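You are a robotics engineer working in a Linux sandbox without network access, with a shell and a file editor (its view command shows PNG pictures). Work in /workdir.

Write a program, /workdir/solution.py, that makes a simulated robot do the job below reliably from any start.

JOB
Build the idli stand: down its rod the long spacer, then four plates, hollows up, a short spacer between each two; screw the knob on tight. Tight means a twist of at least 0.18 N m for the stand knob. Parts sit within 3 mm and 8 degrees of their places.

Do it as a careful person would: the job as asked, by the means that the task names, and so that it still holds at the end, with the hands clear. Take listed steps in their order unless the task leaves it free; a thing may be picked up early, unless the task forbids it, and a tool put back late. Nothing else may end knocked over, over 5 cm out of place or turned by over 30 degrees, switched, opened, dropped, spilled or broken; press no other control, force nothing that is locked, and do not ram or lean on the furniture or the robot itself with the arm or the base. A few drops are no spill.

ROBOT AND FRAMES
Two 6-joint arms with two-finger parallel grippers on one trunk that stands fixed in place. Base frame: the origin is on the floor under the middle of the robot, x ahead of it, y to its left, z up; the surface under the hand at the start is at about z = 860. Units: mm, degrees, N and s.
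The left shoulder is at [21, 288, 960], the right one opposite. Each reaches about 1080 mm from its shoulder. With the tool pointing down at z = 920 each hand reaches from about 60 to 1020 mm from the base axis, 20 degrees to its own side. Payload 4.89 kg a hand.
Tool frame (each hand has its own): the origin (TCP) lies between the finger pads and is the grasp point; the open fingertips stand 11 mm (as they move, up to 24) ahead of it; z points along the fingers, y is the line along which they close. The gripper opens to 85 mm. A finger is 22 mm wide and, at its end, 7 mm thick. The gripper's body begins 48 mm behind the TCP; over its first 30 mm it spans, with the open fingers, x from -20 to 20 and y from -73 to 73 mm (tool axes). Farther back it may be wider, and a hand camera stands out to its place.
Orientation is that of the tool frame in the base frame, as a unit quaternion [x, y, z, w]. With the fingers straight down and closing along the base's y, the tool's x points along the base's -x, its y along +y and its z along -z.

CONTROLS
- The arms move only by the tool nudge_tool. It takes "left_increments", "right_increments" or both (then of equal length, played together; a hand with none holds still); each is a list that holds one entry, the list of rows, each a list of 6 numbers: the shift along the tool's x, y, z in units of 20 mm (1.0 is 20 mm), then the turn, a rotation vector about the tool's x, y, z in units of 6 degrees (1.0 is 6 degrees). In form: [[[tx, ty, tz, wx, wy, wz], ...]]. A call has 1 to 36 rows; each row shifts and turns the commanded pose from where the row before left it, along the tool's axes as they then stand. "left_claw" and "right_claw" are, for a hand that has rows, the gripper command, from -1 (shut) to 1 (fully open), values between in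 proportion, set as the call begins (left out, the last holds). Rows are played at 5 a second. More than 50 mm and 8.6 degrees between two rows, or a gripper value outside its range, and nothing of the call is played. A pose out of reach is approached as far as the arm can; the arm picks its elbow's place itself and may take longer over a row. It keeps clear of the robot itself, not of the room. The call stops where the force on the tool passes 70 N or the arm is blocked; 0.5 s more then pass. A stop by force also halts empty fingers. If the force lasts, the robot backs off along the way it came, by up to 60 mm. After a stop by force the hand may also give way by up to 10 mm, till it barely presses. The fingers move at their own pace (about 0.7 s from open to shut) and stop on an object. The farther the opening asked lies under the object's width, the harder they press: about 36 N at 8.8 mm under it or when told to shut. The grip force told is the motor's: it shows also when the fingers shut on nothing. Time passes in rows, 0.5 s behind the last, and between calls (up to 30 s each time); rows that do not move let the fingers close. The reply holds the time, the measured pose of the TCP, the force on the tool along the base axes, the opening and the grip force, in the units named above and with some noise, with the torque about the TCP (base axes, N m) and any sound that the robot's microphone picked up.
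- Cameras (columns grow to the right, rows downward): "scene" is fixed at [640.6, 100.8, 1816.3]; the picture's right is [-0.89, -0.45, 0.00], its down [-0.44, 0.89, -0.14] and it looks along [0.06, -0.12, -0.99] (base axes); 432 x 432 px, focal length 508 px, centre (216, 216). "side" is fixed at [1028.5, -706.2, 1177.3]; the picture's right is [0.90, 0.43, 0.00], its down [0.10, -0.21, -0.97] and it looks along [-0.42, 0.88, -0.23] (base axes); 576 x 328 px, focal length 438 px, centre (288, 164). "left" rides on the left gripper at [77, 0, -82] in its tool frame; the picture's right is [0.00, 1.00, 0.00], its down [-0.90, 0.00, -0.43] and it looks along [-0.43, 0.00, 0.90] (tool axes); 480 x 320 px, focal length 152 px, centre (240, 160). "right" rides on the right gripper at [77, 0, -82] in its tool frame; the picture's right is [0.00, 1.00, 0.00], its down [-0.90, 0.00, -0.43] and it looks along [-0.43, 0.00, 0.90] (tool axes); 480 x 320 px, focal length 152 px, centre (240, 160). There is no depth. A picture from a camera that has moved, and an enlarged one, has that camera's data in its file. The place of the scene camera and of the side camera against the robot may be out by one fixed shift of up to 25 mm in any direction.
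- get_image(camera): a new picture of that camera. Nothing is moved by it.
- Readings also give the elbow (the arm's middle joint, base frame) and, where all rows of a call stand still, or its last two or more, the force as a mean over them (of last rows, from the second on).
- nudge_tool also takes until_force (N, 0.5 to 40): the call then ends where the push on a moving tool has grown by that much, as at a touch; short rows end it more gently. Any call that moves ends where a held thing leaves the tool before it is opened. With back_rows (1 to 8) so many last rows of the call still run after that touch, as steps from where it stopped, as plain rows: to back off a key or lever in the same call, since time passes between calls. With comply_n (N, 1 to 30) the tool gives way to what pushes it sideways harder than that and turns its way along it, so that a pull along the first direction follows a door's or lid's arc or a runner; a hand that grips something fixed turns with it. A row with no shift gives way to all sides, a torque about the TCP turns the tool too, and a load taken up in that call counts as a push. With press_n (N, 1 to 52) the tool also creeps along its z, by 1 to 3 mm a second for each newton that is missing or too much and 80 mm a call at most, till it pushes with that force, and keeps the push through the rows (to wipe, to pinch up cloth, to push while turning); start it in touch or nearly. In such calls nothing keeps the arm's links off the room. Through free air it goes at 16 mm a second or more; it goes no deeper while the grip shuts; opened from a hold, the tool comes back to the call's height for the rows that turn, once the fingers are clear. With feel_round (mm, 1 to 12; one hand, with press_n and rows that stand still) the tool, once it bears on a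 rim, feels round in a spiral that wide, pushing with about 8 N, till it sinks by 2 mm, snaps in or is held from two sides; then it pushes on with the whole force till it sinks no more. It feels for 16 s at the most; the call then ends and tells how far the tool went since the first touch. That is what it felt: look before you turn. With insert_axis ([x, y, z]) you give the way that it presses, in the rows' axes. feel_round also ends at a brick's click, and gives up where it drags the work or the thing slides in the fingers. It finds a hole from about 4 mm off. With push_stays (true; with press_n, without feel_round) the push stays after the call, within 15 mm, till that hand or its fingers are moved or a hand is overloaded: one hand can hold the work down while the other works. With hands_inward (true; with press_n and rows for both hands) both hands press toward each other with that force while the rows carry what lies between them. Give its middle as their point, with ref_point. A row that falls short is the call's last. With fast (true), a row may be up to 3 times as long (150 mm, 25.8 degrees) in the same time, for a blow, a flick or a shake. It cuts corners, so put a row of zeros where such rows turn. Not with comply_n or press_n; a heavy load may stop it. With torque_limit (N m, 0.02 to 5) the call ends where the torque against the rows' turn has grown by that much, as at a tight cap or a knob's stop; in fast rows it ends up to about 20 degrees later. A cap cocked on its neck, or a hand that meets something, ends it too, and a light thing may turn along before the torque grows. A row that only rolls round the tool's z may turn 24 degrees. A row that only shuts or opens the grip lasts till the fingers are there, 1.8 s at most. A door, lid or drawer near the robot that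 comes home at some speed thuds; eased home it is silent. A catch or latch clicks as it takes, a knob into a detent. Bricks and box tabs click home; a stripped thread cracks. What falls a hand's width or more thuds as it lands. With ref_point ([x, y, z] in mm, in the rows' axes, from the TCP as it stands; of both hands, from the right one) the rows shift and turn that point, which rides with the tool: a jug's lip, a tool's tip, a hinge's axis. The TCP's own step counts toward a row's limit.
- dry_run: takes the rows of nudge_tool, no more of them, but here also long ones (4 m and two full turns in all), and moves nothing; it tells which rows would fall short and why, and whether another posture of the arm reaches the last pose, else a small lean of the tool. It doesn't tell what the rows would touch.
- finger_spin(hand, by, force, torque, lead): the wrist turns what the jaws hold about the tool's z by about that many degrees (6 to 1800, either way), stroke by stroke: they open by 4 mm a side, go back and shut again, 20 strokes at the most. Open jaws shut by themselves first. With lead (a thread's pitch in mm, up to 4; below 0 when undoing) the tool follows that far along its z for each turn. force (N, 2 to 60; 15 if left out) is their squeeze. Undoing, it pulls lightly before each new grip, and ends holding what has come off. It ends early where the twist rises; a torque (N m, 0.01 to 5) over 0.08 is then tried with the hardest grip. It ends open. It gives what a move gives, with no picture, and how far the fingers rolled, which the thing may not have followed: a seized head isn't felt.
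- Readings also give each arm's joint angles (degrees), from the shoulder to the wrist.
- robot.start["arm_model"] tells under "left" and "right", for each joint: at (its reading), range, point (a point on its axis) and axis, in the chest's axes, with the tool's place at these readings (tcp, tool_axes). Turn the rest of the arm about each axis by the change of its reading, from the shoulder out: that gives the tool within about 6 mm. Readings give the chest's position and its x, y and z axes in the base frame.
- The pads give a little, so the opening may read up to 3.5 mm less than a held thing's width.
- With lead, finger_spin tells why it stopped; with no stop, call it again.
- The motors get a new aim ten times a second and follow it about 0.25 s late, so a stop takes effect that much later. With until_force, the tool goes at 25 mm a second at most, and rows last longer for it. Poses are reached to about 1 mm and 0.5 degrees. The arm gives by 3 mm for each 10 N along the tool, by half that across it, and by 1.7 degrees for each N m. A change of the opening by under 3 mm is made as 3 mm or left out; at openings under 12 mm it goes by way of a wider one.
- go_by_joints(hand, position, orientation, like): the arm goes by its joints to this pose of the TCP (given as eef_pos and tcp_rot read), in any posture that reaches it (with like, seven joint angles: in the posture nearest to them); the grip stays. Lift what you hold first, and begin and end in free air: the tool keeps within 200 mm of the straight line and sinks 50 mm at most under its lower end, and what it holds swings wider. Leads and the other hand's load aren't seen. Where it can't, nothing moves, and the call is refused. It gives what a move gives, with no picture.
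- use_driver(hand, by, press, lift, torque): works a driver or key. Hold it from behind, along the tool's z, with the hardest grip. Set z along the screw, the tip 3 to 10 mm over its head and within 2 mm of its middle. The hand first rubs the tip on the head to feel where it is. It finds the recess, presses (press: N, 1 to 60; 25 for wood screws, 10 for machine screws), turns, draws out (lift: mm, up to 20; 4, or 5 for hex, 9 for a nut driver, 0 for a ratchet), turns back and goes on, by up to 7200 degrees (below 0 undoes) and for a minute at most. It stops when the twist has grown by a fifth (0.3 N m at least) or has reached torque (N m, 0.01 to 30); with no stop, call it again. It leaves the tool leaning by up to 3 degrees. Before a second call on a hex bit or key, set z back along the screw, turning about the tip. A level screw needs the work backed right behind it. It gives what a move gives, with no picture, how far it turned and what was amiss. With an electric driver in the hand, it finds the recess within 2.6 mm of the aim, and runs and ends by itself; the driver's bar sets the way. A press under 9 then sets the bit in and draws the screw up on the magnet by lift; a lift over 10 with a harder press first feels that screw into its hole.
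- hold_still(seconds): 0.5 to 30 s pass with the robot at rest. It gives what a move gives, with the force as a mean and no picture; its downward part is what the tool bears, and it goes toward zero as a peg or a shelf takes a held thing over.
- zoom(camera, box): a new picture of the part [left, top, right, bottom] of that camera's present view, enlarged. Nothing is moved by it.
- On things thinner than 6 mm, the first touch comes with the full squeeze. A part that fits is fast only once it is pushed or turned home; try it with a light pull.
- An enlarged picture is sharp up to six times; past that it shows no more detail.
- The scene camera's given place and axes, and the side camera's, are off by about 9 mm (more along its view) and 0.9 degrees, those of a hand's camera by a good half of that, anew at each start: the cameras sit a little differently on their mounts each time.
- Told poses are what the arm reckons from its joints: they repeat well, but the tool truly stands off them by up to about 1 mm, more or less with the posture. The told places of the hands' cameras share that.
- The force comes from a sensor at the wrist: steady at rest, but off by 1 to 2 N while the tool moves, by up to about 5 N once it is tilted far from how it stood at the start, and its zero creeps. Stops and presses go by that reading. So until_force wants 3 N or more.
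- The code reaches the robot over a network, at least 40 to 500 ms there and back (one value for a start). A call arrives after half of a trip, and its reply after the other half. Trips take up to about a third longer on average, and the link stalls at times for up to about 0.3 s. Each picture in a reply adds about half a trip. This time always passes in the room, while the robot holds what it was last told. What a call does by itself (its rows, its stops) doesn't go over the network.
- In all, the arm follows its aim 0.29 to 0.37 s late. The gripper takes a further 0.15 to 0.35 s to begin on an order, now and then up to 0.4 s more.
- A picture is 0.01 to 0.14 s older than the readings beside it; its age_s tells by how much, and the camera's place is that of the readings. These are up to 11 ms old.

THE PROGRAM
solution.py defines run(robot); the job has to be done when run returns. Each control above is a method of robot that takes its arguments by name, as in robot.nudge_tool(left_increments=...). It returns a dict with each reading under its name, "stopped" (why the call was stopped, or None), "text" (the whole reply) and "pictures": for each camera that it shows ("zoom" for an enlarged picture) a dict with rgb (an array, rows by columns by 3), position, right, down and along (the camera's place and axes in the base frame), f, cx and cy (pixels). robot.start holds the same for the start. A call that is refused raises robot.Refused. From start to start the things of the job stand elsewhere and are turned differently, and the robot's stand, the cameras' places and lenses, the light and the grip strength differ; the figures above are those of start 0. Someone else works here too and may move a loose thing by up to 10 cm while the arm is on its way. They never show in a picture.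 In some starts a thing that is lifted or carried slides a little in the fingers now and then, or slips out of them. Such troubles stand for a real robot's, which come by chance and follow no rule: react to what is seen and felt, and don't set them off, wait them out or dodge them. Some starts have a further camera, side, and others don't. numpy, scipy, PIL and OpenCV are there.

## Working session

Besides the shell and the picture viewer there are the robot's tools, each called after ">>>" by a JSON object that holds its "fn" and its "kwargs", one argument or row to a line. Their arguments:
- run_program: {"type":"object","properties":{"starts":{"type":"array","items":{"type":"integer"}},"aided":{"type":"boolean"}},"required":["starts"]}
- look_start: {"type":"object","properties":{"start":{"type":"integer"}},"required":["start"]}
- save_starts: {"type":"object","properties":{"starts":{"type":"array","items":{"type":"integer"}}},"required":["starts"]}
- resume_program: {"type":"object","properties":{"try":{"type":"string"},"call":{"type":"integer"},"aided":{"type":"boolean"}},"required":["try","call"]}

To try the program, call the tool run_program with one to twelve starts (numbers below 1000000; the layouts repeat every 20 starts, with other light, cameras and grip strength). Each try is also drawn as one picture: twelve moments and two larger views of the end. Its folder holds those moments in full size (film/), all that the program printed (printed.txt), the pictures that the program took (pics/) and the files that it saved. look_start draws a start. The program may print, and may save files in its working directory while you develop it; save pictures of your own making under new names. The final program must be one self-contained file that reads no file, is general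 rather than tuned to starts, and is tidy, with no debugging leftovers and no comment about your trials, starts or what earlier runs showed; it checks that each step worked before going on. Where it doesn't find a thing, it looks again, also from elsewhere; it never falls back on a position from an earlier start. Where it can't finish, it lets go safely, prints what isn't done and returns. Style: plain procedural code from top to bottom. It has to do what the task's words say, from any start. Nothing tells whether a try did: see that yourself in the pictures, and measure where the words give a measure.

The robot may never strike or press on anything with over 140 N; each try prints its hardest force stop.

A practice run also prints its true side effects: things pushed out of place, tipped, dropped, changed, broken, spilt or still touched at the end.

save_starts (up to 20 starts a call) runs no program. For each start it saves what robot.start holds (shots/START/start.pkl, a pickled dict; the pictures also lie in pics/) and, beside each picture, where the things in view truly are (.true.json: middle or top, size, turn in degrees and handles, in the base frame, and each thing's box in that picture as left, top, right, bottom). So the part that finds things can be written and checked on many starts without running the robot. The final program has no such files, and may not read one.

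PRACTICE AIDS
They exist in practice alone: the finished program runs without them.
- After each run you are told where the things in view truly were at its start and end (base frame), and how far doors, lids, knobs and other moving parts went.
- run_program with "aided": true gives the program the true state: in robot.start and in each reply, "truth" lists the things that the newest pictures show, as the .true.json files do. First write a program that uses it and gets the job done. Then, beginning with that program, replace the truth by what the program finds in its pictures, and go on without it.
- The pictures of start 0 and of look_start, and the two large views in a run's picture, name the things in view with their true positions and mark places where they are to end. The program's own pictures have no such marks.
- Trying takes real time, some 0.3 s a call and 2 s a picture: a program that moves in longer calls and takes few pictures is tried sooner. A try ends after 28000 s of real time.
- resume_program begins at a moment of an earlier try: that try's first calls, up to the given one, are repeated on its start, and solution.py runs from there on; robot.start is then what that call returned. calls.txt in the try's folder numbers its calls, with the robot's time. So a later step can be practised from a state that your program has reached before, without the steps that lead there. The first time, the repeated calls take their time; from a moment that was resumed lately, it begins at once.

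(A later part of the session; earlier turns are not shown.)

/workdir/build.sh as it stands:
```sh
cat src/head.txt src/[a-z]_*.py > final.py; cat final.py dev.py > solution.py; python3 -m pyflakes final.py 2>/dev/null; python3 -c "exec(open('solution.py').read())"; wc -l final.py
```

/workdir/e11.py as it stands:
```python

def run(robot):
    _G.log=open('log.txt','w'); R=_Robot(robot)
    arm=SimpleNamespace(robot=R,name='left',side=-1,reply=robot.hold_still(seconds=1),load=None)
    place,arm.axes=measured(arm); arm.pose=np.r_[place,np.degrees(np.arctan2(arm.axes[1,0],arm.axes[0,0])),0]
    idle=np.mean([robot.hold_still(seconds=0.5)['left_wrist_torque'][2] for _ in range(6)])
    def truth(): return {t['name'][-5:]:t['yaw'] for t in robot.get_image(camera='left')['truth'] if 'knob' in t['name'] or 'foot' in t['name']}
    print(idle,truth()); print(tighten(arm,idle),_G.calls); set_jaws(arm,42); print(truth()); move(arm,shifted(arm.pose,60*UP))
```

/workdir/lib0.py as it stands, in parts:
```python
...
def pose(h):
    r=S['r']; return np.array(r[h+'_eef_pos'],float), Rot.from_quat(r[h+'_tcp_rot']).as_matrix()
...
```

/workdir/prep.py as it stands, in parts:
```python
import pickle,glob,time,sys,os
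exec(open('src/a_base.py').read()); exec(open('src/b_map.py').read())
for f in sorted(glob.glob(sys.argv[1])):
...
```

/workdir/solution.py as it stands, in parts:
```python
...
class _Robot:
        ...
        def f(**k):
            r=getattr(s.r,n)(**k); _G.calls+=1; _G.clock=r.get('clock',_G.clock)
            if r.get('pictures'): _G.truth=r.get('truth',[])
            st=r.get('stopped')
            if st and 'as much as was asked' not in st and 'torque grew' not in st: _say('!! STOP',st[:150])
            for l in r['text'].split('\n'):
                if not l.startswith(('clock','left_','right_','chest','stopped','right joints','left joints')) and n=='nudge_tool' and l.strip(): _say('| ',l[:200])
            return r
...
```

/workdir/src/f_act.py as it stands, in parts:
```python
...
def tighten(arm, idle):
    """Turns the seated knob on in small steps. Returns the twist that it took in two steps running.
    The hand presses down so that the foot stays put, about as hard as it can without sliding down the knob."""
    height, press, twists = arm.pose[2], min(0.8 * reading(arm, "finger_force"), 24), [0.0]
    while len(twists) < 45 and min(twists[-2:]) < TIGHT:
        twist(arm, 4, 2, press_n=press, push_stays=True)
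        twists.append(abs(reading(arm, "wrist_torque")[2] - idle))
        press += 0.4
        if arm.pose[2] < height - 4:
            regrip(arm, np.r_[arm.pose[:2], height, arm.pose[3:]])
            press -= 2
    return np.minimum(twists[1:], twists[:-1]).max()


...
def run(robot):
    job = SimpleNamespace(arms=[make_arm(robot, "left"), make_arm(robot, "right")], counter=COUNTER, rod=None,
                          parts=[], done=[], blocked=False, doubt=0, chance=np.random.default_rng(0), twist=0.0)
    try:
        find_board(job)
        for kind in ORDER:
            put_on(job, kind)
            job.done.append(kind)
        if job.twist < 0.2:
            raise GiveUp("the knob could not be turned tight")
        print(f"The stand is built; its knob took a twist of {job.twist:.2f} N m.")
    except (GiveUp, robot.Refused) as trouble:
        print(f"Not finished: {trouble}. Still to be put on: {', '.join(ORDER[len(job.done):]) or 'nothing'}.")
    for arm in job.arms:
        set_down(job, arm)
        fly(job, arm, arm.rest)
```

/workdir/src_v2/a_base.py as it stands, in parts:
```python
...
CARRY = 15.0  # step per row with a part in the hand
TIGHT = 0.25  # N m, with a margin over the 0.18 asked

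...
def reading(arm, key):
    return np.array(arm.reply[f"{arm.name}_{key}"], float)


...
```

```bash
cd /workdir && grep -E "regrip|twist 3|twist 2" runs/016_start51/log.txt | tail -4 | cut -c1-190; cat > e12.py <<'EOF'
import numpy as np
from scipy.spatial.transform import Rotation
np.set_printoptions(precision=2,suppress=True)
def run(robot):
    def go(rows,**k): return robot.nudge_tool(left_increments=[np.array(rows,float).tolist()],**k)
    def hd(r): A=Rotation.from_quat(r['left_tcp_rot']).as_matrix(); return np.degrees(np.arctan2(A[1,0],A[0,0]))
    def truth():
        r=robot.get_image(camera='left'); T={t['name'][-4:]:t['yaw'] for t in r['truth']}
        return 'rel%.0f foot%.0f late%.2f'%((T.get('knob',0)-T.get('foot',0))%360,T.get('foot',0),r['left_wrist_torque'][2]-idle)
    def show(tag,r): print(tag,'z%.1f h%.1f Fz%.0f T%.2f op%.1f'%(r['left_eef_pos'][2],hd(r),r['left_force'][2],r['left_wrist_torque'][2]-idle,r['left_opening']),truth(),r['stopped'] or '',file=f)
    Z=[0]*6; f=open('out.txt','w')
    idle=np.mean([robot.hold_still(seconds=0.5)['left_wrist_torque'][2] for _ in range(8)])
    r=robot.hold_still(seconds=1); show('idle G%.0f'%r['left_finger_force'],r)
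    def steps(N,n,d=2):
        r=go([Z]*4,press_n=N,push_stays=True)
        for k in range(n):
            r=go([[0,0,0,0,0,d/6]]*2,press_n=N,push_stays=True); show('N%d d%d'%(N,d),r)
    steps(26,10,-2)
    for N in (10,26,10,26,14,26,16,26,26,26): steps(N,3)
    steps(26,14,-2)
    r=go([Z]*6,left_claw=0.0); f.close()
EOF
cp e12.py solution.py
```

```text
 455  1241   - twist 315.00 = None at[ 749.5   99.3 1046.1] F[-1.   0.1  9.1] Tz0.07 op28.9 
 461  1260   - regrip [ 749.7   99.5 1046.5  -35.     0. ] = 0.03 at[ 749.5   99.6 1045.7] F[2.1 0.1 1.9] Tz0.02 op28.9 
 462  1266   - twist 315.00 = stopped in row 19 (left hand): the torque grew by the amount at[ 749.    99.7 1044.9] F[0.3 0.9 2. ] Tz-0.06 op28.9 
 467  1282   - regrip [ 749.7   99.5 1046.5  -35.     0. ] = 0.06 at[ 749.5   99.2 1045.5] F[1.1 0.7 0.2] Tz0.04 op28.5 
```

>>> {"fn": "resume_program", "kwargs": {
  "try": "016_start51",
  "call": 467,
  "aided": true
}}

```text
start 51: the program crashed; ended at 1295 s after 10 calls; force stops 0; side effects: idli knob is still touched; picture: runs/019_start51/film.png
truly, at the start (base frame, mm): long spacer middle [775.0, 10.0, 881.0], turned -90.0 degrees; idli plate middle [750.0, 275.0, 880.0], turned -90.0 degrees; short spacer middle [715.0, -50.0, 875.0], turned -90.0 degrees; idli plate middle [900.0, 275.0, 880.0], turned -65.0 degrees; short spacer middle [715.0, -110.0, 875.0], turned -90.0 degrees; idli plate middle [900.0, 100.0, 880.0], turned -40.0 degrees; short spacer middle [733.0, -4.0, 875.0], turned 104.0 degrees; idli plate middle [900.0, -75.0, 880.0], turned -15.0 degrees; stand knob middle [767.0, -155.0, 882.0], turned 76.0 degrees; coconut half middle [740.0, -340.0, 885.0], turned -90.0 degrees; idli stand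 foot middle [750.0, 100.0, 944.0], turned -90.0 degrees; peanut meal bowl middle [700.0, -440.0, 879.0], turned -90.0 degrees
truly, at the end (base frame, mm): long spacer middle [750.0, 100.0, 893.0], turned -68.0 degrees; idli plate middle [750.0, 100.0, 940.0], turned -84.0 degrees; short spacer middle [750.0, 100.0, 959.0], turned -107.0 degrees; idli plate middle [750.0, 100.0, 970.0], turned -104.0 degrees; short spacer middle [749.0, 101.0, 989.0], turned -84.0 degrees; idli plate middle [749.0, 101.0, 910.0], turned -38.0 degrees; short spacer middle [749.0, 100.0, 929.0], turned 95.0 degrees; idli plate middle [750.0, 100.0, 1000.0], turned -45.0 degrees; stand knob middle [749.0, 100.0, 1026.0], turned 100.0 degrees; idli stand foot middle [749.0, 100.0, 944.0], turned -88.0 degrees; blue parts board middle [825.0, 100.0, 864.0], turned -90.0 degrees; coffee mill crank middle [1080.0, -60.0, 974.0], turned to 0.0 degrees (shut 0.0, open 360.0); rolling pin middle [850.0, 435.0, 879.0], turned -90.0 degrees; bowl of roasted peanuts middle [1140.0, 150.0, 875.0], turned -90.0 degrees; coconut scraper crank middle [960.0, -277.0, 970.0], turned to 0.0 degrees (shut 0.0, open 360.0); peanut meal bowl middle [700.0, -440.0, 879.0], turned -90.0 degrees
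truly, parts that move: coconut scraper crank turns from 0 (shut) to 360 (open) degrees: 0 at the start, 0 to 0 on the way, 0 at the end; lime press lever turns from 0 (shut) to 100 (open) degrees: 100 at the start, 100 to 100 on the way, 100 at the end; coffee mill crank turns from 0 (shut) to 360 (open) degrees: 0 at the start, 0 to 0 on the way, 0 at the end; puri press lid turns from 0 (shut) to 100 (open) degrees: 100 at the start, 100 to 100 on the way, 100 at the end
Traceback (most recent call last):
  File "solution.py", line 13, in run
    r=robot.hold_still(seconds=1); show('idle G%.0f'%r['left_finger_force'],r)
                                   ~~~~^^^^^^^^^^^^^^^^^^^^^^^^^^^^^^^^^^^^^^^
  File "solution.py", line 10, in show
    def show(tag,r): print(tag,'z%.1f h%.1f Fz%.0f T%.2f op%.1f'%(r['left_eef_pos'][2],hd(r),r['left_force'][2],r['left_wrist_torque'][2]-idle,r['left_opening']),truth(),r['stopped'] or '',file=f)
                                                                                                                                                                  ~~~~~^^
  File "solution.py", line 8, in truth
    r=robot.get_image(camera='left'); T={t['name'][-4:]:t['yaw'] for t in r['truth']}
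                                                        ~^^^^^^^
KeyError: 'yaw'
```

```bash
cd /workdir && d=$(ls -d runs/*_start51 | tail -1); cat $d/out.txt
```

```text
(no output)
```

```bash
cd /workdir && sed -i "s/t\['yaw'\] for/t.get('yaw') for/; s/'rel%.0f foot%.0f late%.2f'%((T.get('knob',0)-T.get('foot',0))%360,T.get('foot',0),r\['left_wrist_torque'\]\[2\]-idle)/'rel%.0f foot%.0f'%((T.get('knob',0)-T.get('foot',0))%360,T.get('foot',0))/" e12.py && cp e12.py solution.py && grep -n "def truth" -A2 solution.py
```

```text
7:    def truth():
8-        r=robot.get_image(camera='left'); T={t['name'][-4:]:t.get('yaw') for t in r['truth']}
9-        return 'rel%.0f foot%.0f'%((T.get('knob',0)-T.get('foot',0))%360,T.get('foot',0))
```

>>> {"fn": "resume_program", "kwargs": {
  "try": "016_start51",
  "call": 467,
  "aided": true
}}

```text
start 51: the program ran to its end; ended at 1419 s after 131 calls; force stops 0; side effects: idli plate is still touched; idli plate does not stay where it was left; idli knob does not stay where it was left; idli spacer does not stay where it was left; picture: runs/020_start51/film.png
truly, at the start (base frame, mm): long spacer middle [775.0, 10.0, 881.0], turned -90.0 degrees; idli plate middle [750.0, 275.0, 880.0], turned -90.0 degrees; short spacer middle [715.0, -50.0, 875.0], turned -90.0 degrees; idli plate middle [900.0, 275.0, 880.0], turned -65.0 degrees; short spacer middle [715.0, -110.0, 875.0], turned -90.0 degrees; idli plate middle [900.0, 100.0, 880.0], turned -40.0 degrees; short spacer middle [733.0, -4.0, 875.0], turned 104.0 degrees; idli plate middle [900.0, -75.0, 880.0], turned -15.0 degrees; stand knob middle [767.0, -155.0, 882.0], turned 76.0 degrees; coconut half middle [740.0, -340.0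, 885.0], turned -90.0 degrees; idli stand foot middle [750.0, 100.0, 944.0], turned -90.0 degrees; peanut meal bowl middle [700.0, -440.0, 879.0], turned -90.0 degrees
truly, at the end (base frame, mm): idli plate middle [753.0, 110.0, 940.0], turned -120.0 degrees; idli plate middle [753.0, 110.0, 970.0], turned -140.0 degrees; idli plate middle [753.0, 110.0, 910.0], turned -73.0 degrees; idli plate middle [752.0, 110.0, 1000.0], turned -82.0 degrees; stand knob middle [752.0, 110.0, 1026.0], turned 69.0 degrees; idli stand foot middle [753.0, 110.0, 944.0], turned -124.0 degrees; blue parts board middle [825.0, 100.0, 864.0], turned -90.0 degrees; rolling pin middle [850.0, 435.0, 879.0], turned -90.0 degrees; coffee mill crank middle [1080.0, -60.0, 974.0], turned to 0.0 degrees (shut 0.0, open 360.0); bowl of roasted peanuts middle [1140.0, 150.0, 875.0], turned -90.0 degrees; coconut scraper crank middle [960.0, -277.0, 970.0], turned to 0.0 degrees (shut 0.0, open 360.0); peanut meal bowl middle [700.0, -440.0, 879.0], turned -90.0 degrees
truly, parts that move: coffee mill crank turns from 0 (shut) to 360 (open) degrees: 0 at the start, 0 to 0 on the way, 0 at the end; coconut scraper crank turns from 0 (shut) to 360 (open) degrees: 0 at the start, 0 to 0 on the way, 0 at the end
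```

```bash
cd /workdir && d=$(ls -d runs/*_start51 | tail -1); cat $d/out.txt
```

```text
idle G25 z1045.7 h-34.8 Fz0 T0.01 op28.5 rel188 foot-88 
N26 d-2 z1044.9 h-30.9 Fz27 T-0.11 op28.5 rel192 foot-88 
N26 d-2 z1044.8 h-27.0 Fz24 T-0.10 op28.5 rel196 foot-88 
N26 d-2 z1044.8 h-23.0 Fz27 T-0.09 op28.5 rel200 foot-88 
N26 d-2 z1044.7 h-19.5 Fz25 T-0.07 op28.5 rel203 foot-88 
N26 d-2 z1044.7 h-19.3 Fz25 T-0.03 op28.5 rel203 foot-88 
N26 d-2 z1044.7 h-19.2 Fz25 T0.01 op28.5 rel203 foot-88 
N26 d-2 z1045.0 h-19.3 Fz27 T-0.00 op28.5 rel203 foot-88 
N26 d-2 z1045.2 h-19.3 Fz27 T-0.02 op28.5 rel203 foot-88 
N26 d-2 z1045.2 h-18.9 Fz27 T-0.02 op28.5 rel204 foot-88 
N26 d-2 z1045.5 h-18.9 Fz27 T-0.02 op28.5 rel204 foot-88 
N10 d2 z1045.4 h-22.0 Fz11 T0.01 op28.5 rel204 foot-91 
N10 d2 z1045.1 h-25.9 Fz9 T0.05 op28.5 rel204 foot-95 
N10 d2 z1044.9 h-30.0 Fz10 T0.05 op28.5 rel201 foot-96 
N26 d2 z1045.1 h-33.9 Fz25 T0.09 op28.5 rel198 foot-97 
N26 d2 z1045.1 h-37.9 Fz26 T0.10 op28.5 rel194 foot-97 
N26 d2 z1045.1 h-41.9 Fz26 T0.12 op28.5 rel190 foot-97 
N10 d2 z1044.7 h-45.9 Fz8 T0.11 op28.5 rel188 foot-99 
N10 d2 z1044.8 h-49.8 Fz9 T0.11 op28.5 rel185 foot-100 
N10 d2 z1044.2 h-53.9 Fz9 T0.11 op28.5 rel185 foot-104 
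N26 d2 z1044.1 h-57.6 Fz26 T0.17 op28.5 rel181 foot-104 
N26 d2 z1044.0 h-61.4 Fz24 T0.20 op28.5 rel178 foot-104 
N26 d2 z1044.0 h-65.4 Fz25 T0.24 op28.5 rel175 foot-105 
N14 d2 z1044.1 h-69.5 Fz14 T0.23 op28.5 rel173 foot-107 
N14 d2 z1044.1 h-73.6 Fz14 T0.23 op28.5 rel171 foot-109 
N14 d2 z1044.1 h-77.3 Fz15 T0.27 op28.5 rel170 foot-112 
N26 d2 z1043.8 h-81.6 Fz25 T0.21 op28.5 rel167 foot-112 
N26 d2 z1043.6 h-85.4 Fz27 T0.30 op28.9 rel164 foot-112 
N26 d2 z1042.6 h-89.2 Fz24 T0.26 op28.9 rel163 foot-112 
N16 d2 z1042.7 h-93.2 Fz16 T0.26 op28.9 rel163 foot-116 
N16 d2 z1042.7 h-97.4 Fz17 T0.28 op28.9 rel162 foot-119 
N16 d2 z1042.6 h-101.4 Fz15 T0.26 op28.9 rel162 foot-123 
N26 d2 z1041.1 h-105.5 Fz24 T0.20 op28.9 rel162 foot-123 
N26 d2 z1039.9 h-109.5 Fz23 T0.23 op28.9 rel162 foot-123 
N26 d2 z1038.9 h-113.5 Fz24 T0.27 op28.5 rel161 foot-123 
N26 d2 z1038.2 h-117.4 Fz26 T0.30 op28.5 rel161 foot-123 
N26 d2 z1037.3 h-121.6 Fz26 T0.25 op28.9 rel159 foot-123 
N26 d2 z1036.1 h-125.6 Fz24 T0.22 op28.9 rel159 foot-123 
N26 d2 z1034.5 h-129.6 Fz23 T0.17 op28.5 rel158 foot-123 
N26 d2 z1033.6 h-133.5 Fz25 T0.29 op28.5 rel158 foot-123 
N26 d2 z1032.9 h-137.2 Fz22 T0.34 op28.5 rel158 foot-123 
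N26 d-2 z1032.4 h-135.0 Fz24 T-0.34 op28.5 rel158 foot-123 
N26 d-2 z1032.0 h-130.8 Fz25 T-0.33 op28.5 rel161 foot-123 
N26 d-2 z1030.9 h-126.6 Fz23 T-0.25 op28.5 rel162 foot-123 
N26 d-2 z1029.7 h-122.6 Fz22 T-0.26 op28.5 rel162 foot-123 
N26 d-2 z1028.4 h-118.7 Fz23 T-0.21 op28.5 rel162 foot-123 
N26 d-2 z1027.5 h-114.6 Fz25 T-0.28 op28.5 rel163 foot-123 
N26 d-2 z1027.2 h-110.8 Fz25 T-0.28 op28.1 rel166 foot-123 
N26 d-2 z1027.0 h-106.6 Fz25 T-0.26 op28.1 rel169 foot-123 
N26 d-2 z1026.8 h-102.6 Fz25 T-0.25 op28.1 rel173 foot-123 
N26 d-2 z1026.8 h-98.7 Fz25 T-0.22 op28.1 rel177 foot-123 
N26 d-2 z1026.7 h-94.6 Fz26 T-0.19 op28.1 rel181 foot-123 
N26 d-2 z1026.6 h-90.3 Fz26 T-0.17 op28.1 rel185 foot-123 
N26 d-2 z1026.6 h-86.3 Fz27 T-0.14 op28.1 rel189 foot-123 
N26 d-2 z1026.6 h-82.3 Fz26 T-0.12 op28.1 rel193 foot-123 
```

```bash
cd /workdir && python3 - <<'EOF'
s=open('src/f_act.py').read()
s=s.replace('arm.pose[2], min(0.8 * reading(arm, "finger_force"), 24), [0.0]','arm.pose[2], 17.0, [0.0]')
s=s.replace("        press += 0.4\n","        press = min(press + 0.5, 30)\n").replace("            press -= 2\n","            press -= 4\n")
s=s.replace("if job.twist < 0.2:","if job.twist < TIGHT - 0.07:")
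open('src/f_act.py','w').write(s)
s=open('src/a_base.py').read()
s=s.replace("TIGHT = 0.25  # N m, with a margin over the 0.18 asked","TIGHT = 0.3  # N m: the 0.18 asked, up to 0.05 for the friction that the hand's press adds, and a margin")
open('src/a_base.py','w').write(s)
EOF
sh build.sh; sed -i "s/t\['yaw'\] for/t.get('yaw') for/" e11.py; cat e11.py >> solution.py
```

```text
1234 final.py
```

>>> {"fn": "resume_program", "kwargs": {
  "try": "016_start51",
  "call": 467,
  "aided": true
}}

```text
start 51: the program ran to its end; ended at 1308 s after 19 calls; force stops 0; side effects: none; picture: runs/021_start51/film.png
truly, at the start (base frame, mm): long spacer middle [775.0, 10.0, 881.0], turned -90.0 degrees; idli plate middle [750.0, 275.0, 880.0], turned -90.0 degrees; short spacer middle [715.0, -50.0, 875.0], turned -90.0 degrees; idli plate middle [900.0, 275.0, 880.0], turned -65.0 degrees; short spacer middle [715.0, -110.0, 875.0], turned -90.0 degrees; idli plate middle [900.0, 100.0, 880.0], turned -40.0 degrees; short spacer middle [733.0, -4.0, 875.0], turned 104.0 degrees; idli plate middle [900.0, -75.0, 880.0], turned -15.0 degrees; stand knob middle [767.0, -155.0, 882.0], turned 76.0 degrees; coconut half middle [740.0, -340.0, 885.0], turned -90.0 degrees; idli stand foot middle [750.0, 100.0, 944.0], turned -90.0 degrees; peanut meal bowl middle [700.0, -440.0, 879.0], turned -90.0 degrees
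truly, at the end (base frame, mm): idli plate middle [750.0, 100.0, 940.0], turned -86.0 degrees; idli plate middle [750.0, 100.0, 970.0], turned -106.0 degrees; idli plate middle [750.0, 100.0, 910.0], turned -40.0 degrees; idli plate middle [750.0, 100.0, 1000.0], turned -48.0 degrees; stand knob middle [750.0, 100.0, 1026.0], turned 71.0 degrees; idli stand foot middle [750.0, 100.0, 944.0], turned -90.0 degrees; blue parts board middle [825.0, 100.0, 864.0], turned -90.0 degrees; coffee mill crank middle [1080.0, -60.0, 974.0], turned to 0.0 degrees (shut 0.0, open 360.0); rolling pin middle [850.0, 435.0, 879.0], turned -90.0 degrees; peanut meal bowl middle [700.0, -440.0, 879.0], turned -90.0 degrees; lime press lever middle [1155.0, 280.0, 1167.0], turned to 100.0 degrees (shut 0.0, open 100.0); coconut scraper crank middle [960.0, -277.0, 970.0], turned to 0.0 degrees (shut 0.0, open 360.0)
truly, parts that move: coffee mill crank turns from 0 (shut) to 360 (open) degrees: 0 at the start, 0 to 0 on the way, 0 at the end; coconut scraper crank turns from 0 (shut) to 360 (open) degrees: 0 at the start, 0 to 0 on the way, 0 at the end; lime press lever turns from 0 (shut) to 100 (open) degrees: 100 at the start, 100 to 100 on the way, 100 at the end
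0.05666666666666667 {' knob': 100.0, ' foot': -88.0}
0.32333333333333336 8
{' knob': 71.0, ' foot': -90.0}
```

>>> {"fn": "resume_program", "kwargs": {
  "try": "016_start60",
  "call": 458,
  "aided": true
}}

```text
start 60: the program ran to its end; ended at 1251 s after 48 calls; force stops 0; side effects: none; picture: runs/022_start60/film.png
truly, at the start (base frame, mm): long spacer middle [775.0, -40.0, 881.0], turned -90.0 degrees; idli plate middle [750.0, 225.0, 880.0], turned -90.0 degrees; short spacer middle [732.0, -90.0, 875.0], turned -52.0 degrees; idli plate middle [907.0, 229.0, 880.0], turned -177.0 degrees; short spacer middle [723.0, -152.0, 875.0], turned -132.0 degrees; idli plate middle [900.0, 50.0, 880.0], turned -40.0 degrees; short spacer middle [722.0, -26.0, 875.0], turned -104.0 degrees; idli plate middle [900.0, -125.0, 880.0], turned -15.0 degrees; stand knob middle [730.0, -201.0, 882.0], turned 51.0 degrees; coconut half middle [740.0, -390.0, 885.0], turned -90.0 degrees; peanut meal bowl middle [700.0, -490.0, 879.0], turned -90.0 degrees; idli stand foot middle [750.0, 50.0, 944.0], turned -90.0 degrees; coconut scraper crank middle [960.0, -327.0, 970.0], turned to 0.0 degrees (shut 0.0, open 360.0)
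truly, at the end (base frame, mm): idli plate middle [751.0, 50.0, 940.0], turned -115.0 degrees; idli plate middle [750.0, 50.0, 1000.0], turned 110.0 degrees; idli plate middle [751.0, 50.0, 910.0], turned -71.0 degrees; idli plate middle [751.0, 50.0, 970.0], turned -85.0 degrees; stand knob middle [750.0, 50.0, 1026.0], turned -8.0 degrees; idli stand foot middle [750.0, 50.0, 944.0], turned -121.0 degrees; blue parts board middle [825.0, 50.0, 864.0], turned -90.0 degrees; coffee mill crank middle [1080.0, -110.0, 974.0], turned to 0.0 degrees (shut 0.0, open 360.0); rolling pin middle [850.0, 385.0, 879.0], turned -90.0 degrees; peanut meal bowl middle [700.0, -490.0, 879.0], turned -90.0 degrees; lime press lever middle [1155.0, 230.0, 1167.0], turned to 100.0 degrees (shut 0.0, open 100.0); coconut scraper crank middle [960.0, -327.0, 970.0], turned to 0.0 degrees (shut 0.0, open 360.0)
truly, parts that move: coconut scraper crank turns from 0 (shut) to 360 (open) degrees: 0 at the start, 0 to 0 on the way, 0 at the end; coffee mill crank turns from 0 (shut) to 360 (open) degrees: 0 at the start, 0 to 0 on the way, 0 at the end; lime press lever turns from 0 (shut) to 100 (open) degrees: 100 at the start, 100 to 100 on the way, 100 at the end
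-0.023333333333333334 {' knob': 47.0, ' foot': -93.0}
0.3433333333333333 37
{' knob': -8.0, ' foot': -121.0}
```

```bash
cd /workdir && for s in 51 60; do d=$(ls -d runs/*_start$s | tail -1); echo $d; grep -E "twist 4 |tighten|regrip|STOP" $d/log.txt | sed 's/.*- \(twist\|regrip\|tighten\).*at\[/\1 [/' | cut -c1-80; done
```

```text
runs/021_start51
twist [ 749.3   99.2 1045.5] F[-0.2  0.6 20.2] Tz0.20 op28.5 G25.2 
twist [ 749.3   99.1 1045.3] F[ 1.4  0.4 15.7] Tz0.25 op28.5 G24.8 
twist [ 749.3   99.1 1045.2] F[-0.1  0.3 17.9] Tz0.24 op28.5 G24.7 
twist [ 749.3   99.1 1045.1] F[-0.1  1.1 16.8] Tz0.30 op28.5 G24.5 
twist [ 749.3   99.1 1045. ] F[ 0.6  0.7 19.5] Tz0.33 op28.5 G25.1 
twist [ 749.3   99.1 1044.9] F[ 0.5  1.1 19. ] Tz0.33 op28.5 G24.7 
twist [ 749.4   99.1 1044.8] F[ 0.6  0.2 19. ] Tz0.38 op28.9 G24.7 
twist [ 749.6   99.1 1044.7] F[ 1.3  0.7 20.7] Tz0.39 op28.9 G25.0 
tighten [ 749.6   99.1 1044.7] F[ 1.3  0.7 20.7] Tz0.39 op28.9 G25.0 
runs/022_start60
twist [ 750.    50.6 1048.4] F[-1.3  0.2 16. ] Tz0.17 op28.3 G28.8 
twist [ 750.1   50.5 1048.3] F[-1.6  0.7 17.6] Tz0.20 op28.9 G28.7 
twist [ 750.2   50.6 1048.3] F[-1.5  0.2 19. ] Tz0.22 op28.9 G29.1 
twist [ 750.2   50.6 1048.3] F[-1.6  0.3 18.8] Tz0.25 op28.9 G28.9 
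twist [ 750.4   50.6 1048.3] F[-1.6  0.4 18.8] Tz0.26 op28.9 G29.5 
twist [ 750.5   50.8 1048. ] F[ 0.5 -0.3 20.3] Tz0.28 op28.9 G28.7 
twist [ 750.4   50.7 1047.1] F[ 1.6  0.  19.4] Tz0.24 op28.9 G29.0 
twist [ 750.5   50.7 1046.5] F[ 1.  -0.2 19.1] Tz0.23 op28.9 G28.5 
twist [ 750.4   50.8 1046. ] F[ 1.5 -0.3 18.7] Tz0.19 op28.3 G28.8 
twist [ 750.7   50.9 1045. ] F[ 0.3 -0.2 18.7] Tz0.20 op28.9 G29.2 
twist [ 750.5   50.8 1043.9] F[ 1.5 -0.3 18.4] Tz0.19 op28.9 G28.2 
regrip [ 750.9   50.7 1048.6] F[0.6 0.1 0.7] Tz-0.05 op28.3 G28.2 
twist [ 750.7   50.6 1048.4] F[-0.5  0.1 18.1] Tz0.26 op28.9 G29.3 
twist [ 750.8   50.7 1048. ] F[-0.4  0.1 18.1] Tz0.21 op28.9 G29.2 
twist [ 750.9   50.6 1047.5] F[-0.7 -0.1 18.5] Tz0.27 op28.3 G28.4 
twist [ 751.    50.5 1046.7] F[-0.1  0.  18.6] Tz0.26 op28.3 G28.6 
twist [ 751.1   50.4 1046.6] F[ 1.7 -1.3 19.9] Tz0.25 op28.3 G28.6 
twist [ 751.    50.7 1046.5] F[-1.   0.  20.1] Tz0.27 op28.9 G28.4 
twist [ 751.1   50.6 1046.4] F[ 1.9 -0.5 20.2] Tz0.25 op28.9 G29.5 
twist [ 751.    50.3 1046.2] F[ 1.7 -2.6 22.2] Tz0.24 op28.9 G29.0 
twist [ 751.1   50.5 1046.1] F[ 1.8 -0.6 21.9] Tz0.21 op28.9 G28.5 
twist [ 751.    50.4 1046. ] F[ 1.1 -0.8 23.4] Tz0.36 op28.9 G28.8 
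twist [ 751.    50.5 1044.3] F[-1.1 -1.7 20.6] Tz0.04 op28.9 G28.7 
regrip [ 751.3   50.6 1048.5] F[ 1.1 -0.7  2. ] Tz-0.02 op28.9 G28.9 
twist [ 751.    50.4 1048.3] F[ 0.5 -0.1 16.7] Tz0.27 op28.9 G28.9 
twist [ 751.    50.3 1047.5] F[-0.1 -0.3 19.7] Tz0.18 op28.9 G28.5 
twist [ 751.1   50.5 1046.8] F[-0.9 -1.9 20.3] Tz0.27 op28.3 G28.5 
twist [ 751.1   50.4 1046.4] F[-0.4 -0.4 20.4] Tz0.32 op28.9 G28.4 
twist [ 751.4   50.3 1046.1] F[-0.8  0.  22.2] Tz0.33 op28.9 G28.3 
tighten [ 751.4   50.3 1046.1] F[-0.8  0.  22.2] Tz0.33 op28.9 G28.3 
```

```bash
cd /workdir && sh build.sh && cat > lg.sh <<'EOF'
# summary of troubles in logs: sh lg.sh 023
for d in runs/$1_*; do echo "== $d $(grep -h 'tighten' $d/log.txt | sed 's/.*= \([0-9.]*\).*\(G.*\)/\1 \2/') steps $(grep -c 'twist 4 ' $d/log.txt)"; grep -E "STOP|\|  |< reach_round = False|> shift_part|> take_stock|< in_hand = None|< is_seated = False|< thread = False|> inspect_dish" $d/log.txt | sed 's/; the commanded.*//; s/  */ /g' | cut -c1-110 | tail -n +2; done
EOF
```

```text
1234 final.py
```

>>> {"fn": "run_program", "kwargs": {
  "starts": [102,103,105,106,107,108,109,110],
  "aided": true
}}

```text
start 102: the program ran to its end; ended at 1369 s after 660 calls; force stops 0; side effects: none; picture: runs/023_start102/film.png
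truly, at the start (base frame, mm): long spacer middle [675.0, -90.0, 881.0], turned -90.0 degrees; idli plate middle [650.0, 175.0, 880.0], turned -90.0 degrees; short spacer middle [615.0, -150.0, 875.0], turned -90.0 degrees; idli plate middle [819.0, 205.0, 880.0], turned -172.0 degrees; short spacer middle [615.0, -210.0, 875.0], turned -90.0 degrees; idli plate middle [800.0, 0.0, 880.0], turned -40.0 degrees; short spacer middle [615.0, -90.0, 875.0], turned -90.0 degrees; idli plate middle [800.0, -175.0, 880.0], turned -15.0 degrees; stand knob middle [659.0, -208.0, 882.0], turned -4.0 degrees; coconut half middle [640.0, -440.0, 885.0], turned -90.0 degrees; peanut meal bowl middle [600.0, -540.0, 879.0], turned -90.0 degrees; idli stand foot middle [650.0, 0.0, 944.0], turned -90.0 degrees; coconut scraper crank middle [860.0, -377.0, 970.0], turned to 0.0 degrees (shut 0.0, open 360.0); blue parts board middle [725.0, 0.0, 864.0], turned -90.0 degrees
truly, at the end (base frame, mm): long spacer middle [649.0, 0.0, 893.0], turned -94.0 degrees; idli plate middle [649.0, 0.0, 940.0], turned -85.0 degrees; short spacer middle [649.0, 0.0, 959.0], turned -58.0 degrees; idli plate middle [649.0, 0.0, 1000.0], turned -123.0 degrees; short spacer middle [649.0, 0.0, 989.0], turned -54.0 degrees; idli plate middle [649.0, 0.0, 910.0], turned -38.0 degrees; short spacer middle [649.0, 0.0, 929.0], turned -107.0 degrees; idli plate middle [649.0, 0.0, 970.0], turned 13.0 degrees; stand knob middle [649.0, 0.0, 1026.0], turned -56.0 degrees; peanut meal bowl middle [600.0, -540.0, 879.0], turned -90.0 degrees; coconut half middle [640.0, -440.0, 885.0], turned -90.0 degrees; round rolling board middle [685.0, 500.0, 877.0], turned -90.0 degrees; oil bowl middle [600.0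, 675.0, 880.0], turned -90.0 degrees
truly, parts that move: coconut scraper crank turns from 0 (shut) to 360 (open) degrees: 0 at the start, 0 to 0 on the way, 0 at the end; coffee mill crank turns from 0 (shut) to 360 (open) degrees: 0 at the start, 0 to 0 on the way, 0 at the end; lime press lever turns from 0 (shut) to 100 (open) degrees: 100 at the start, 100 to 100 on the way, 100 at the end; puri press lid turns from 0 (shut) to 100 (open) degrees: 100 at the start, 100 to 100 on the way, 100 at the end
The stand is built; its knob took a twist of 0.30 N m.
cpu 59

start 103: the program ran to its end; ended at 1376 s after 665 calls; force stops 0; side effects: none; picture: runs/023_start103/film.png
truly, at the start (base frame, mm): long spacer middle [725.0, 10.0, 881.0], turned -90.0 degrees; idli plate middle [700.0, 275.0, 880.0], turned -90.0 degrees; short spacer middle [665.0, -50.0, 875.0], turned -90.0 degrees; idli plate middle [850.0, 275.0, 880.0], turned -65.0 degrees; short spacer middle [673.0, -106.0, 875.0], turned -63.0 degrees; idli plate middle [850.0, 100.0, 880.0], turned -40.0 degrees; short spacer middle [665.0, 10.0, 875.0], turned -90.0 degrees; idli plate middle [850.0, -75.0, 880.0], turned -15.0 degrees; stand knob middle [636.0, -211.0, 874.0], turned 166.0 degrees; idli stand foot middle [700.0, 100.0, 944.0], turned -90.0 degrees; coconut half middle [690.0, -340.0, 885.0], turned -90.0 degrees; blue parts board middle [775.0, 100.0, 864.0], turned -90.0 degrees; peanut meal bowl middle [650.0, -440.0, 879.0], turned -90.0 degrees; coconut scraper crank middle [910.0, -277.0, 970.0], turned to 0.0 degrees (shut 0.0, open 360.0); rolling pin middle [800.0, 435.0, 879.0], turned -90.0 degrees
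truly, at the end (base frame, mm): long spacer middle [701.0, 100.0, 893.0], turned -101.0 degrees; idli plate middle [700.0, 100.0, 940.0], turned -87.0 degrees; short spacer middle [700.0, 100.0, 959.0], turned -17.0 degrees; idli plate middle [700.0, 100.0, 1000.0], turned -107.0 degrees; short spacer middle [701.0, 100.0, 989.0], turned -69.0 degrees; idli plate middle [700.0, 100.0, 910.0], turned -44.0 degrees; short spacer middle [700.0, 99.0, 929.0], turned -114.0 degrees; idli plate middle [701.0, 100.0, 970.0], turned 3.0 degrees; stand knob middle [701.0, 100.0, 1026.0], turned -152.0 degrees; peanut meal bowl middle [650.0, -440.0, 879.0], turned -90.0 degrees; coconut half middle [690.0, -340.0, 885.0], turned -90.0 degrees
truly, parts that move: coconut scraper crank turns from 0 (shut) to 360 (open) degrees: 0 at the start, 0 to 0 on the way, 0 at the end; lime press lever turns from 0 (shut) to 100 (open) degrees: 100 at the start, 100 to 100 on the way, 100 at the end; coffee mill crank turns from 0 (shut) to 360 (open) degrees: 0 at the start, 0 to 0 on the way, 0 at the end; puri press lid turns from 0 (shut) to 100 (open) degrees: 100 at the start, 100 to 100 on the way, 100 at the end
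The stand is built; its knob took a twist of 0.35 N m.
cpu 31

start 105: the program ran to its end; ended at 886 s after 418 calls; force stops 0; side effects: none; picture: runs/023_start105/film.png
truly, at the start (base frame, mm): long spacer middle [625.0, 110.0, 881.0], turned -90.0 degrees; idli plate middle [600.0, 375.0, 880.0], turned -90.0 degrees; short spacer middle [565.0, 50.0, 875.0], turned -90.0 degrees; idli plate middle [760.0, 410.0, 880.0], turned -7.0 degrees; short spacer middle [582.0, 1.0, 875.0], turned -5.0 degrees; idli plate middle [750.0, 200.0, 880.0], turned -40.0 degrees; short spacer middle [565.0, 110.0, 875.0], turned -90.0 degrees; idli plate middle [768.0, 11.0, 880.0], turned 91.0 degrees; stand knob middle [626.0, -57.0, 882.0], turned 119.0 degrees; coconut half middle [590.0, -240.0, 885.0], turned -90.0 degrees; coconut scraper crank middle [810.0, -177.0, 970.0], turned to 0.0 degrees (shut 0.0, open 360.0); peanut meal bowl middle [550.0, -340.0, 879.0], turned -90.0 degrees; idli stand foot middle [600.0, 200.0, 944.0], turned -90.0 degrees; rolling pin middle [700.0, 535.0, 879.0], turned -90.0 degrees; blue parts board middle [675.0, 200.0, 864.0], turned -90.0 degrees; lime press lever middle [1005.0, 380.0, 1167.0], turned to 100.0 degrees (shut 0.0, open 100.0)
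truly, at the end (base frame, mm): long spacer middle [601.0, 199.0, 893.0], turned -137.0 degrees; idli plate middle [601.0, 199.0, 940.0], turned -79.0 degrees; short spacer middle [601.0, 199.0, 959.0], turned -74.0 degrees; idli plate middle [601.0, 199.0, 1000.0], turned -30.0 degrees; short spacer middle [601.0, 199.0, 989.0], turned 2.0 degrees; idli plate middle [601.0, 199.0, 910.0], turned -32.0 degrees; short spacer middle [600.0, 199.0, 929.0], turned -87.0 degrees; idli plate middle [601.0, 199.0, 970.0], turned 128.0 degrees; stand knob middle [601.0, 199.0, 1026.0], turned 115.0 degrees; peanut meal bowl middle [550.0, -340.0, 879.0], turned -90.0 degrees; spice box lid middle [650.0, -530.0, 932.0], turned -90.0 degrees; round spice box middle [650.0, -530.0, 888.0], turned -90.0 degrees; coconut half middle [590.0, -240.0, 885.0], turned -90.0 degrees; rolling pin middle [700.0, 535.0, 879.0], turned -90.0 degrees
truly, parts that move: coconut scraper crank turns from 0 (shut) to 360 (open) degrees: 0 at the start, 0 to 0 on the way, 0 at the end; lime press lever turns from 0 (shut) to 100 (open) degrees: 100 at the start, 100 to 100 on the way, 100 at the end; coffee mill crank turns from 0 (shut) to 360 (open) degrees: 0 at the start, 0 to 0 on the way, 0 at the end; puri press lid turns from 0 (shut) to 100 (open) degrees: 100 at the start, 100 to 100 on the way, 100 at the end
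The stand is built; its knob took a twist of 0.30 N m.
cpu 18

start 106: the program ran to its end; ended at 984 s after 418 calls; force stops 0; side effects: none; picture: runs/023_start106/film.png
truly, at the start (base frame, mm): long spacer middle [725.0, 10.0, 881.0], turned -90.0 degrees; idli plate middle [700.0, 275.0, 880.0], turned -90.0 degrees; short spacer middle [665.0, -50.0, 875.0], turned -90.0 degrees; idli plate middle [850.0, 275.0, 880.0], turned -65.0 degrees; short spacer middle [665.0, -110.0, 875.0], turned -90.0 degrees; idli plate middle [850.0, 100.0, 880.0], turned -40.0 degrees; short spacer middle [665.0, 10.0, 875.0], turned -90.0 degrees; idli plate middle [850.0, -75.0, 880.0], turned -15.0 degrees; stand knob middle [736.0, -58.0, 882.0], turned -92.0 degrees; coconut half middle [690.0, -340.0, 885.0], turned -90.0 degrees; idli stand foot middle [700.0, 100.0, 944.0], turned -90.0 degrees; peanut meal bowl middle [650.0, -440.0, 879.0], turned -90.0 degrees; coconut scraper crank middle [910.0, -277.0, 970.0], turned to 0.0 degrees (shut 0.0, open 360.0)
truly, at the end (base frame, mm): long spacer middle [699.0, 99.0, 893.0], turned -81.0 degrees; idli plate middle [700.0, 99.0, 940.0], turned -85.0 degrees; short spacer middle [700.0, 99.0, 959.0], turned -110.0 degrees; idli plate middle [700.0, 99.0, 970.0], turned -106.0 degrees; short spacer middle [700.0, 99.0, 989.0], turned -83.0 degrees; idli plate middle [700.0, 99.0, 910.0], turned -40.0 degrees; short spacer middle [700.0, 99.0, 929.0], turned -110.0 degrees; idli plate middle [700.0, 99.0, 1000.0], turned 8.0 degrees; stand knob middle [700.0, 99.0, 1026.0], turned -102.0 degrees; peanut meal bowl middle [650.0, -440.0, 879.0], turned -90.0 degrees; coconut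 half middle [690.0, -340.0, 885.0], turned -90.0 degrees
truly, parts that move: coconut scraper crank turns from 0 (shut) to 360 (open) degrees: 0 at the start, 0 to 0 on the way, 0 at the end; third top prep drawer slides from 0 (shut) to 290 (open) mm: 0 at the start, 0 to 0 on the way, 0 at the end; lime press lever turns from 0 (shut) to 100 (open) degrees: 100 at the start, 100 to 100 on the way, 100 at the end; coffee mill crank turns from 0 (shut) to 360 (open) degrees: 0 at the start, 0 to 0 on the way, 0 at the end; puri press lid turns from 0 (shut) to 100 (open) degrees: 100 at the start, 100 to 100 on the way, 100 at the end
The stand is built; its knob took a twist of 0.31 N m.
cpu 15

start 107: the program ran to its end; ended at 1006 s after 464 calls; force stops 0; side effects: none; picture: runs/023_start107/film.png
truly, at the start (base frame, mm): long spacer middle [725.0, 10.0, 881.0], turned -90.0 degrees; idli plate middle [700.0, 275.0, 880.0], turned -90.0 degrees; short spacer middle [650.0, -64.0, 875.0], turned 167.0 degrees; idli plate middle [850.0, 275.0, 880.0], turned -65.0 degrees; short spacer middle [647.0, -97.0, 875.0], turned 82.0 degrees; idli plate middle [850.0, 100.0, 880.0], turned -40.0 degrees; short spacer middle [665.0, 10.0, 875.0], turned -90.0 degrees; idli plate middle [850.0, -75.0, 880.0], turned -15.0 degrees; stand knob middle [614.0, 45.0, 874.0], turned 67.0 degrees; coconut half middle [690.0, -340.0, 885.0], turned -90.0 degrees; idli stand foot middle [700.0, 100.0, 944.0], turned -90.0 degrees; peanut meal bowl middle [650.0, -440.0, 879.0], turned -90.0 degrees; blue parts board middle [775.0, 100.0, 864.0], turned -90.0 degrees; coconut scraper crank middle [910.0, -277.0, 970.0], turned to 0.0 degrees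 (shut 0.0, open 360.0)
truly, at the end (base frame, mm): long spacer middle [700.0, 98.0, 893.0], turned -108.0 degrees; idli plate middle [701.0, 98.0, 940.0], turned -95.0 degrees; short spacer middle [700.0, 98.0, 959.0], turned 149.0 degrees; idli plate middle [700.0, 98.0, 1000.0], turned -104.0 degrees; short spacer middle [700.0, 98.0, 989.0], turned 74.0 degrees; idli plate middle [700.0, 98.0, 910.0], turned -60.0 degrees; short spacer middle [700.0, 98.0, 929.0], turned -61.0 degrees; idli plate middle [700.0, 98.0, 970.0], turned 0.0 degrees; stand knob middle [700.0, 98.0, 1026.0], turned 66.0 degrees; peanut meal bowl middle [650.0, -440.0, 879.0], turned -90.0 degrees; coconut half middle [690.0, -340.0, 885.0], turned -90.0 degrees
truly, parts that move: coconut scraper crank turns from 0 (shut) to 360 (open) degrees: 0 at the start, 0 to 0 on the way, 0 at the end; lime press lever turns from 0 (shut) to 100 (open) degrees: 100 at the start, 100 to 100 on the way, 100 at the end; coffee mill crank turns from 0 (shut) to 360 (open) degrees: 0 at the start, 0 to 0 on the way, 0 at the end; puri press lid turns from 0 (shut) to 100 (open) degrees: 100 at the start, 100 to 100 on the way, 100 at the end
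The stand is built; its knob took a twist of 0.32 N m.
cpu 24

start 108: the program ran to its end; ended at 1292 s after 541 calls; force stops 0; side effects: none; picture: runs/023_start108/film.png
truly, at the start (base frame, mm): long spacer middle [675.0, -40.0, 881.0], turned -90.0 degrees; idli plate middle [650.0, 225.0, 880.0], turned -90.0 degrees; short spacer middle [615.0, -100.0, 875.0], turned -90.0 degrees; idli plate middle [800.0, 225.0, 880.0], turned -65.0 degrees; short spacer middle [597.0, -157.0, 875.0], turned 118.0 degrees; idli plate middle [800.0, 50.0, 880.0], turned -40.0 degrees; short spacer middle [604.0, -52.0, 875.0], turned 19.0 degrees; idli plate middle [800.0, -125.0, 880.0], turned -15.0 degrees; stand knob middle [647.0, -199.0, 882.0], turned -42.0 degrees; coconut half middle [640.0, -390.0, 885.0], turned -90.0 degrees; idli stand foot middle [650.0, 50.0, 944.0], turned -90.0 degrees; peanut meal bowl middle [600.0, -490.0, 879.0], turned -90.0 degrees; blue parts board middle [725.0, 50.0, 864.0], turned -90.0 degrees; rolling pin middle [750.0, 385.0, 879.0], turned -90.0 degrees; coconut scraper crank middle [860.0, -327.0, 970.0], turned to 0.0 degrees (shut 0.0, open 360.0)
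truly, at the end (base frame, mm): long spacer middle [651.0, 51.0, 893.0], turned -92.0 degrees; idli plate middle [651.0, 52.0, 940.0], turned -81.0 degrees; short spacer middle [651.0, 52.0, 959.0], turned -91.0 degrees; idli plate middle [651.0, 52.0, 970.0], turned -11.0 degrees; short spacer middle [651.0, 52.0, 989.0], turned 121.0 degrees; idli plate middle [651.0, 51.0, 910.0], turned -35.0 degrees; short spacer middle [652.0, 51.0, 929.0], turned -6.0 degrees; idli plate middle [651.0, 52.0, 1000.0], turned 28.0 degrees; stand knob middle [651.0, 51.0, 1026.0], turned -121.0 degrees; peanut meal bowl middle [600.0, -490.0, 879.0], turned -90.0 degrees; coconut half middle [640.0, -390.0, 885.0], turned -90.0 degrees; round rolling board middle [685.0, 550.0, 877.0], turned -90.0 degrees
truly, parts that move: coconut scraper crank turns from 0 (shut) to 360 (open) degrees: 0 at the start, 0 to 0 on the way, 0 at the end; lime press lever turns from 0 (shut) to 100 (open) degrees: 100 at the start, 100 to 100 on the way, 100 at the end; coffee mill crank turns from 0 (shut) to 360 (open) degrees: 0 at the start, 0 to 0 on the way, 0 at the end; puri press lid turns from 0 (shut) to 100 (open) degrees: 100 at the start, 100 to 100 on the way, 100 at the end
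The stand is built; its knob took a twist of 0.32 N m.
cpu 33

start 109: the program ran to its end; ended at 952 s after 452 calls; force stops 0; side effects: none; picture: runs/023_start109/film.png
truly, at the start (base frame, mm): long spacer middle [615.0, -38.0, 881.0], turned 110.0 degrees; idli plate middle [600.0, 225.0, 880.0], turned -90.0 degrees; short spacer middle [565.0, -100.0, 875.0], turned -90.0 degrees; idli plate middle [750.0, 225.0, 880.0], turned -65.0 degrees; short spacer middle [565.0, -160.0, 875.0], turned -90.0 degrees; idli plate middle [750.0, 50.0, 880.0], turned -40.0 degrees; short spacer middle [552.0, -34.0, 875.0], turned 115.0 degrees; idli plate middle [750.0, -125.0, 880.0], turned -15.0 degrees; stand knob middle [514.0, -137.0, 874.0], turned 8.0 degrees; idli stand foot middle [600.0, 50.0, 944.0], turned -90.0 degrees; blue parts board middle [675.0, 50.0, 864.0], turned -90.0 degrees; coconut half middle [590.0, -390.0, 885.0], turned -90.0 degrees; rolling pin middle [700.0, 385.0, 879.0], turned -90.0 degrees; coconut scraper crank middle [810.0, -327.0, 970.0], turned to 0.0 degrees (shut 0.0, open 360.0); peanut meal bowl middle [550.0, -490.0, 879.0], turned -90.0 degrees
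truly, at the end (base frame, mm): long spacer middle [601.0, 51.0, 893.0], turned 134.0 degrees; idli plate middle [601.0, 51.0, 940.0], turned -90.0 degrees; short spacer middle [601.0, 51.0, 959.0], turned 168.0 degrees; idli plate middle [600.0, 51.0, 970.0], turned -101.0 degrees; short spacer middle [600.0, 51.0, 989.0], turned -24.0 degrees; idli plate middle [601.0, 51.0, 910.0], turned -41.0 degrees; short spacer middle [601.0, 51.0, 929.0], turned 90.0 degrees; idli plate middle [601.0, 51.0, 1000.0], turned 21.0 degrees; stand knob middle [600.0, 51.0, 1026.0], turned -9.0 degrees; peanut meal bowl middle [550.0, -490.0, 879.0], turned -90.0 degrees; coconut half middle [590.0, -390.0, 885.0], turned -90.0 degrees; round rolling board middle [635.0, 550.0, 877.0], turned -90.0 degrees; spice box lid middle [650.0, -680.0, 932.0], turned -90.0 degrees; rolling pin middle [700.0, 385.0, 879.0], turned -90.0 degrees
truly, parts that move: coconut scraper crank turns from 0 (shut) to 360 (open) degrees: 0 at the start, 0 to 0 on the way, 0 at the end; third top prep drawer slides from 0 (shut) to 290 (open) mm: 0 at the start, 0 to 0 on the way, 0 at the end; coffee mill crank turns from 0 (shut) to 360 (open) degrees: 0 at the start, 0 to 0 on the way, 0 at the end; lime press lever turns from 0 (shut) to 100 (open) degrees: 100 at the start, 100 to 100 on the way, 100 at the end; puri press lid turns from 0 (shut) to 100 (open) degrees: 100 at the start, 100 to 100 on the way, 100 at the end
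The stand is built; its knob took a twist of 0.32 N m.
cpu 18

start 110: the program ran to its end; ended at 975 s after 445 calls; force stops 0; side effects: none; picture: runs/023_start110/film.png
truly, at the start (base frame, mm): long spacer middle [625.0, 60.0, 881.0], turned -90.0 degrees; idli plate middle [600.0, 325.0, 880.0], turned -90.0 degrees; short spacer middle [565.0, 0.0, 875.0], turned -90.0 degrees; idli plate middle [750.0, 325.0, 880.0], turned -65.0 degrees; short spacer middle [565.0, -60.0, 875.0], turned -90.0 degrees; idli plate middle [750.0, 150.0, 880.0], turned -40.0 degrees; short spacer middle [546.0, 72.0, 875.0], turned -67.0 degrees; idli plate middle [750.0, -25.0, 880.0], turned -15.0 degrees; stand knob middle [510.0, -2.0, 874.0], turned 44.0 degrees; idli stand foot middle [600.0, 150.0, 944.0], turned -90.0 degrees; blue parts board middle [675.0, 150.0, 864.0], turned -90.0 degrees; coconut half middle [590.0, -290.0, 885.0], turned -90.0 degrees; rolling pin middle [700.0, 485.0, 879.0], turned -90.0 degrees; peanut meal bowl middle [550.0, -390.0, 879.0], turned -90.0 degrees; coconut scraper crank middle [810.0, -227.0, 970.0], turned to 0.0 degrees (shut 0.0, open 360.0)
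truly, at the end (base frame, mm): long spacer middle [600.0, 150.0, 893.0], turned -85.0 degrees; idli plate middle [600.0, 151.0, 940.0], turned -87.0 degrees; short spacer middle [600.0, 150.0, 959.0], turned 167.0 degrees; idli plate middle [600.0, 151.0, 970.0], turned -89.0 degrees; short spacer middle [600.0, 151.0, 989.0], turned -89.0 degrees; idli plate middle [600.0, 151.0, 910.0], turned -43.0 degrees; short spacer middle [601.0, 150.0, 929.0], turned -70.0 degrees; idli plate middle [600.0, 151.0, 1000.0], turned 3.0 degrees; stand knob middle [600.0, 150.0, 1026.0], turned 33.0 degrees; peanut meal bowl middle [550.0, -390.0, 879.0], turned -90.0 degrees; spice box lid middle [650.0, -580.0, 932.0], turned -90.0 degrees; coconut half middle [590.0, -290.0, 885.0], turned -90.0 degrees; round spice box middle [650.0, -580.0, 888.0], turned -90.0 degrees; rolling pin middle [700.0, 485.0, 879.0], turned -90.0 degrees; round rolling board middle [635.0, 650.0, 877.0], turned -90.0 degrees
truly, parts that move: coconut scraper crank turns from 0 (shut) to 360 (open) degrees: 0 at the start, 0 to 0 on the way, 0 at the end; lime press lever turns from 0 (shut) to 100 (open) degrees: 100 at the start, 100 to 100 on the way, 100 at the end; coffee mill crank turns from 0 (shut) to 360 (open) degrees: 0 at the start, 0 to 0 on the way, 0 at the end; puri press lid turns from 0 (shut) to 100 (open) degrees: 100 at the start, 100 to 100 on the way, 100 at the end
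The stand is built; its knob took a twist of 0.31 N m.
cpu 21
```

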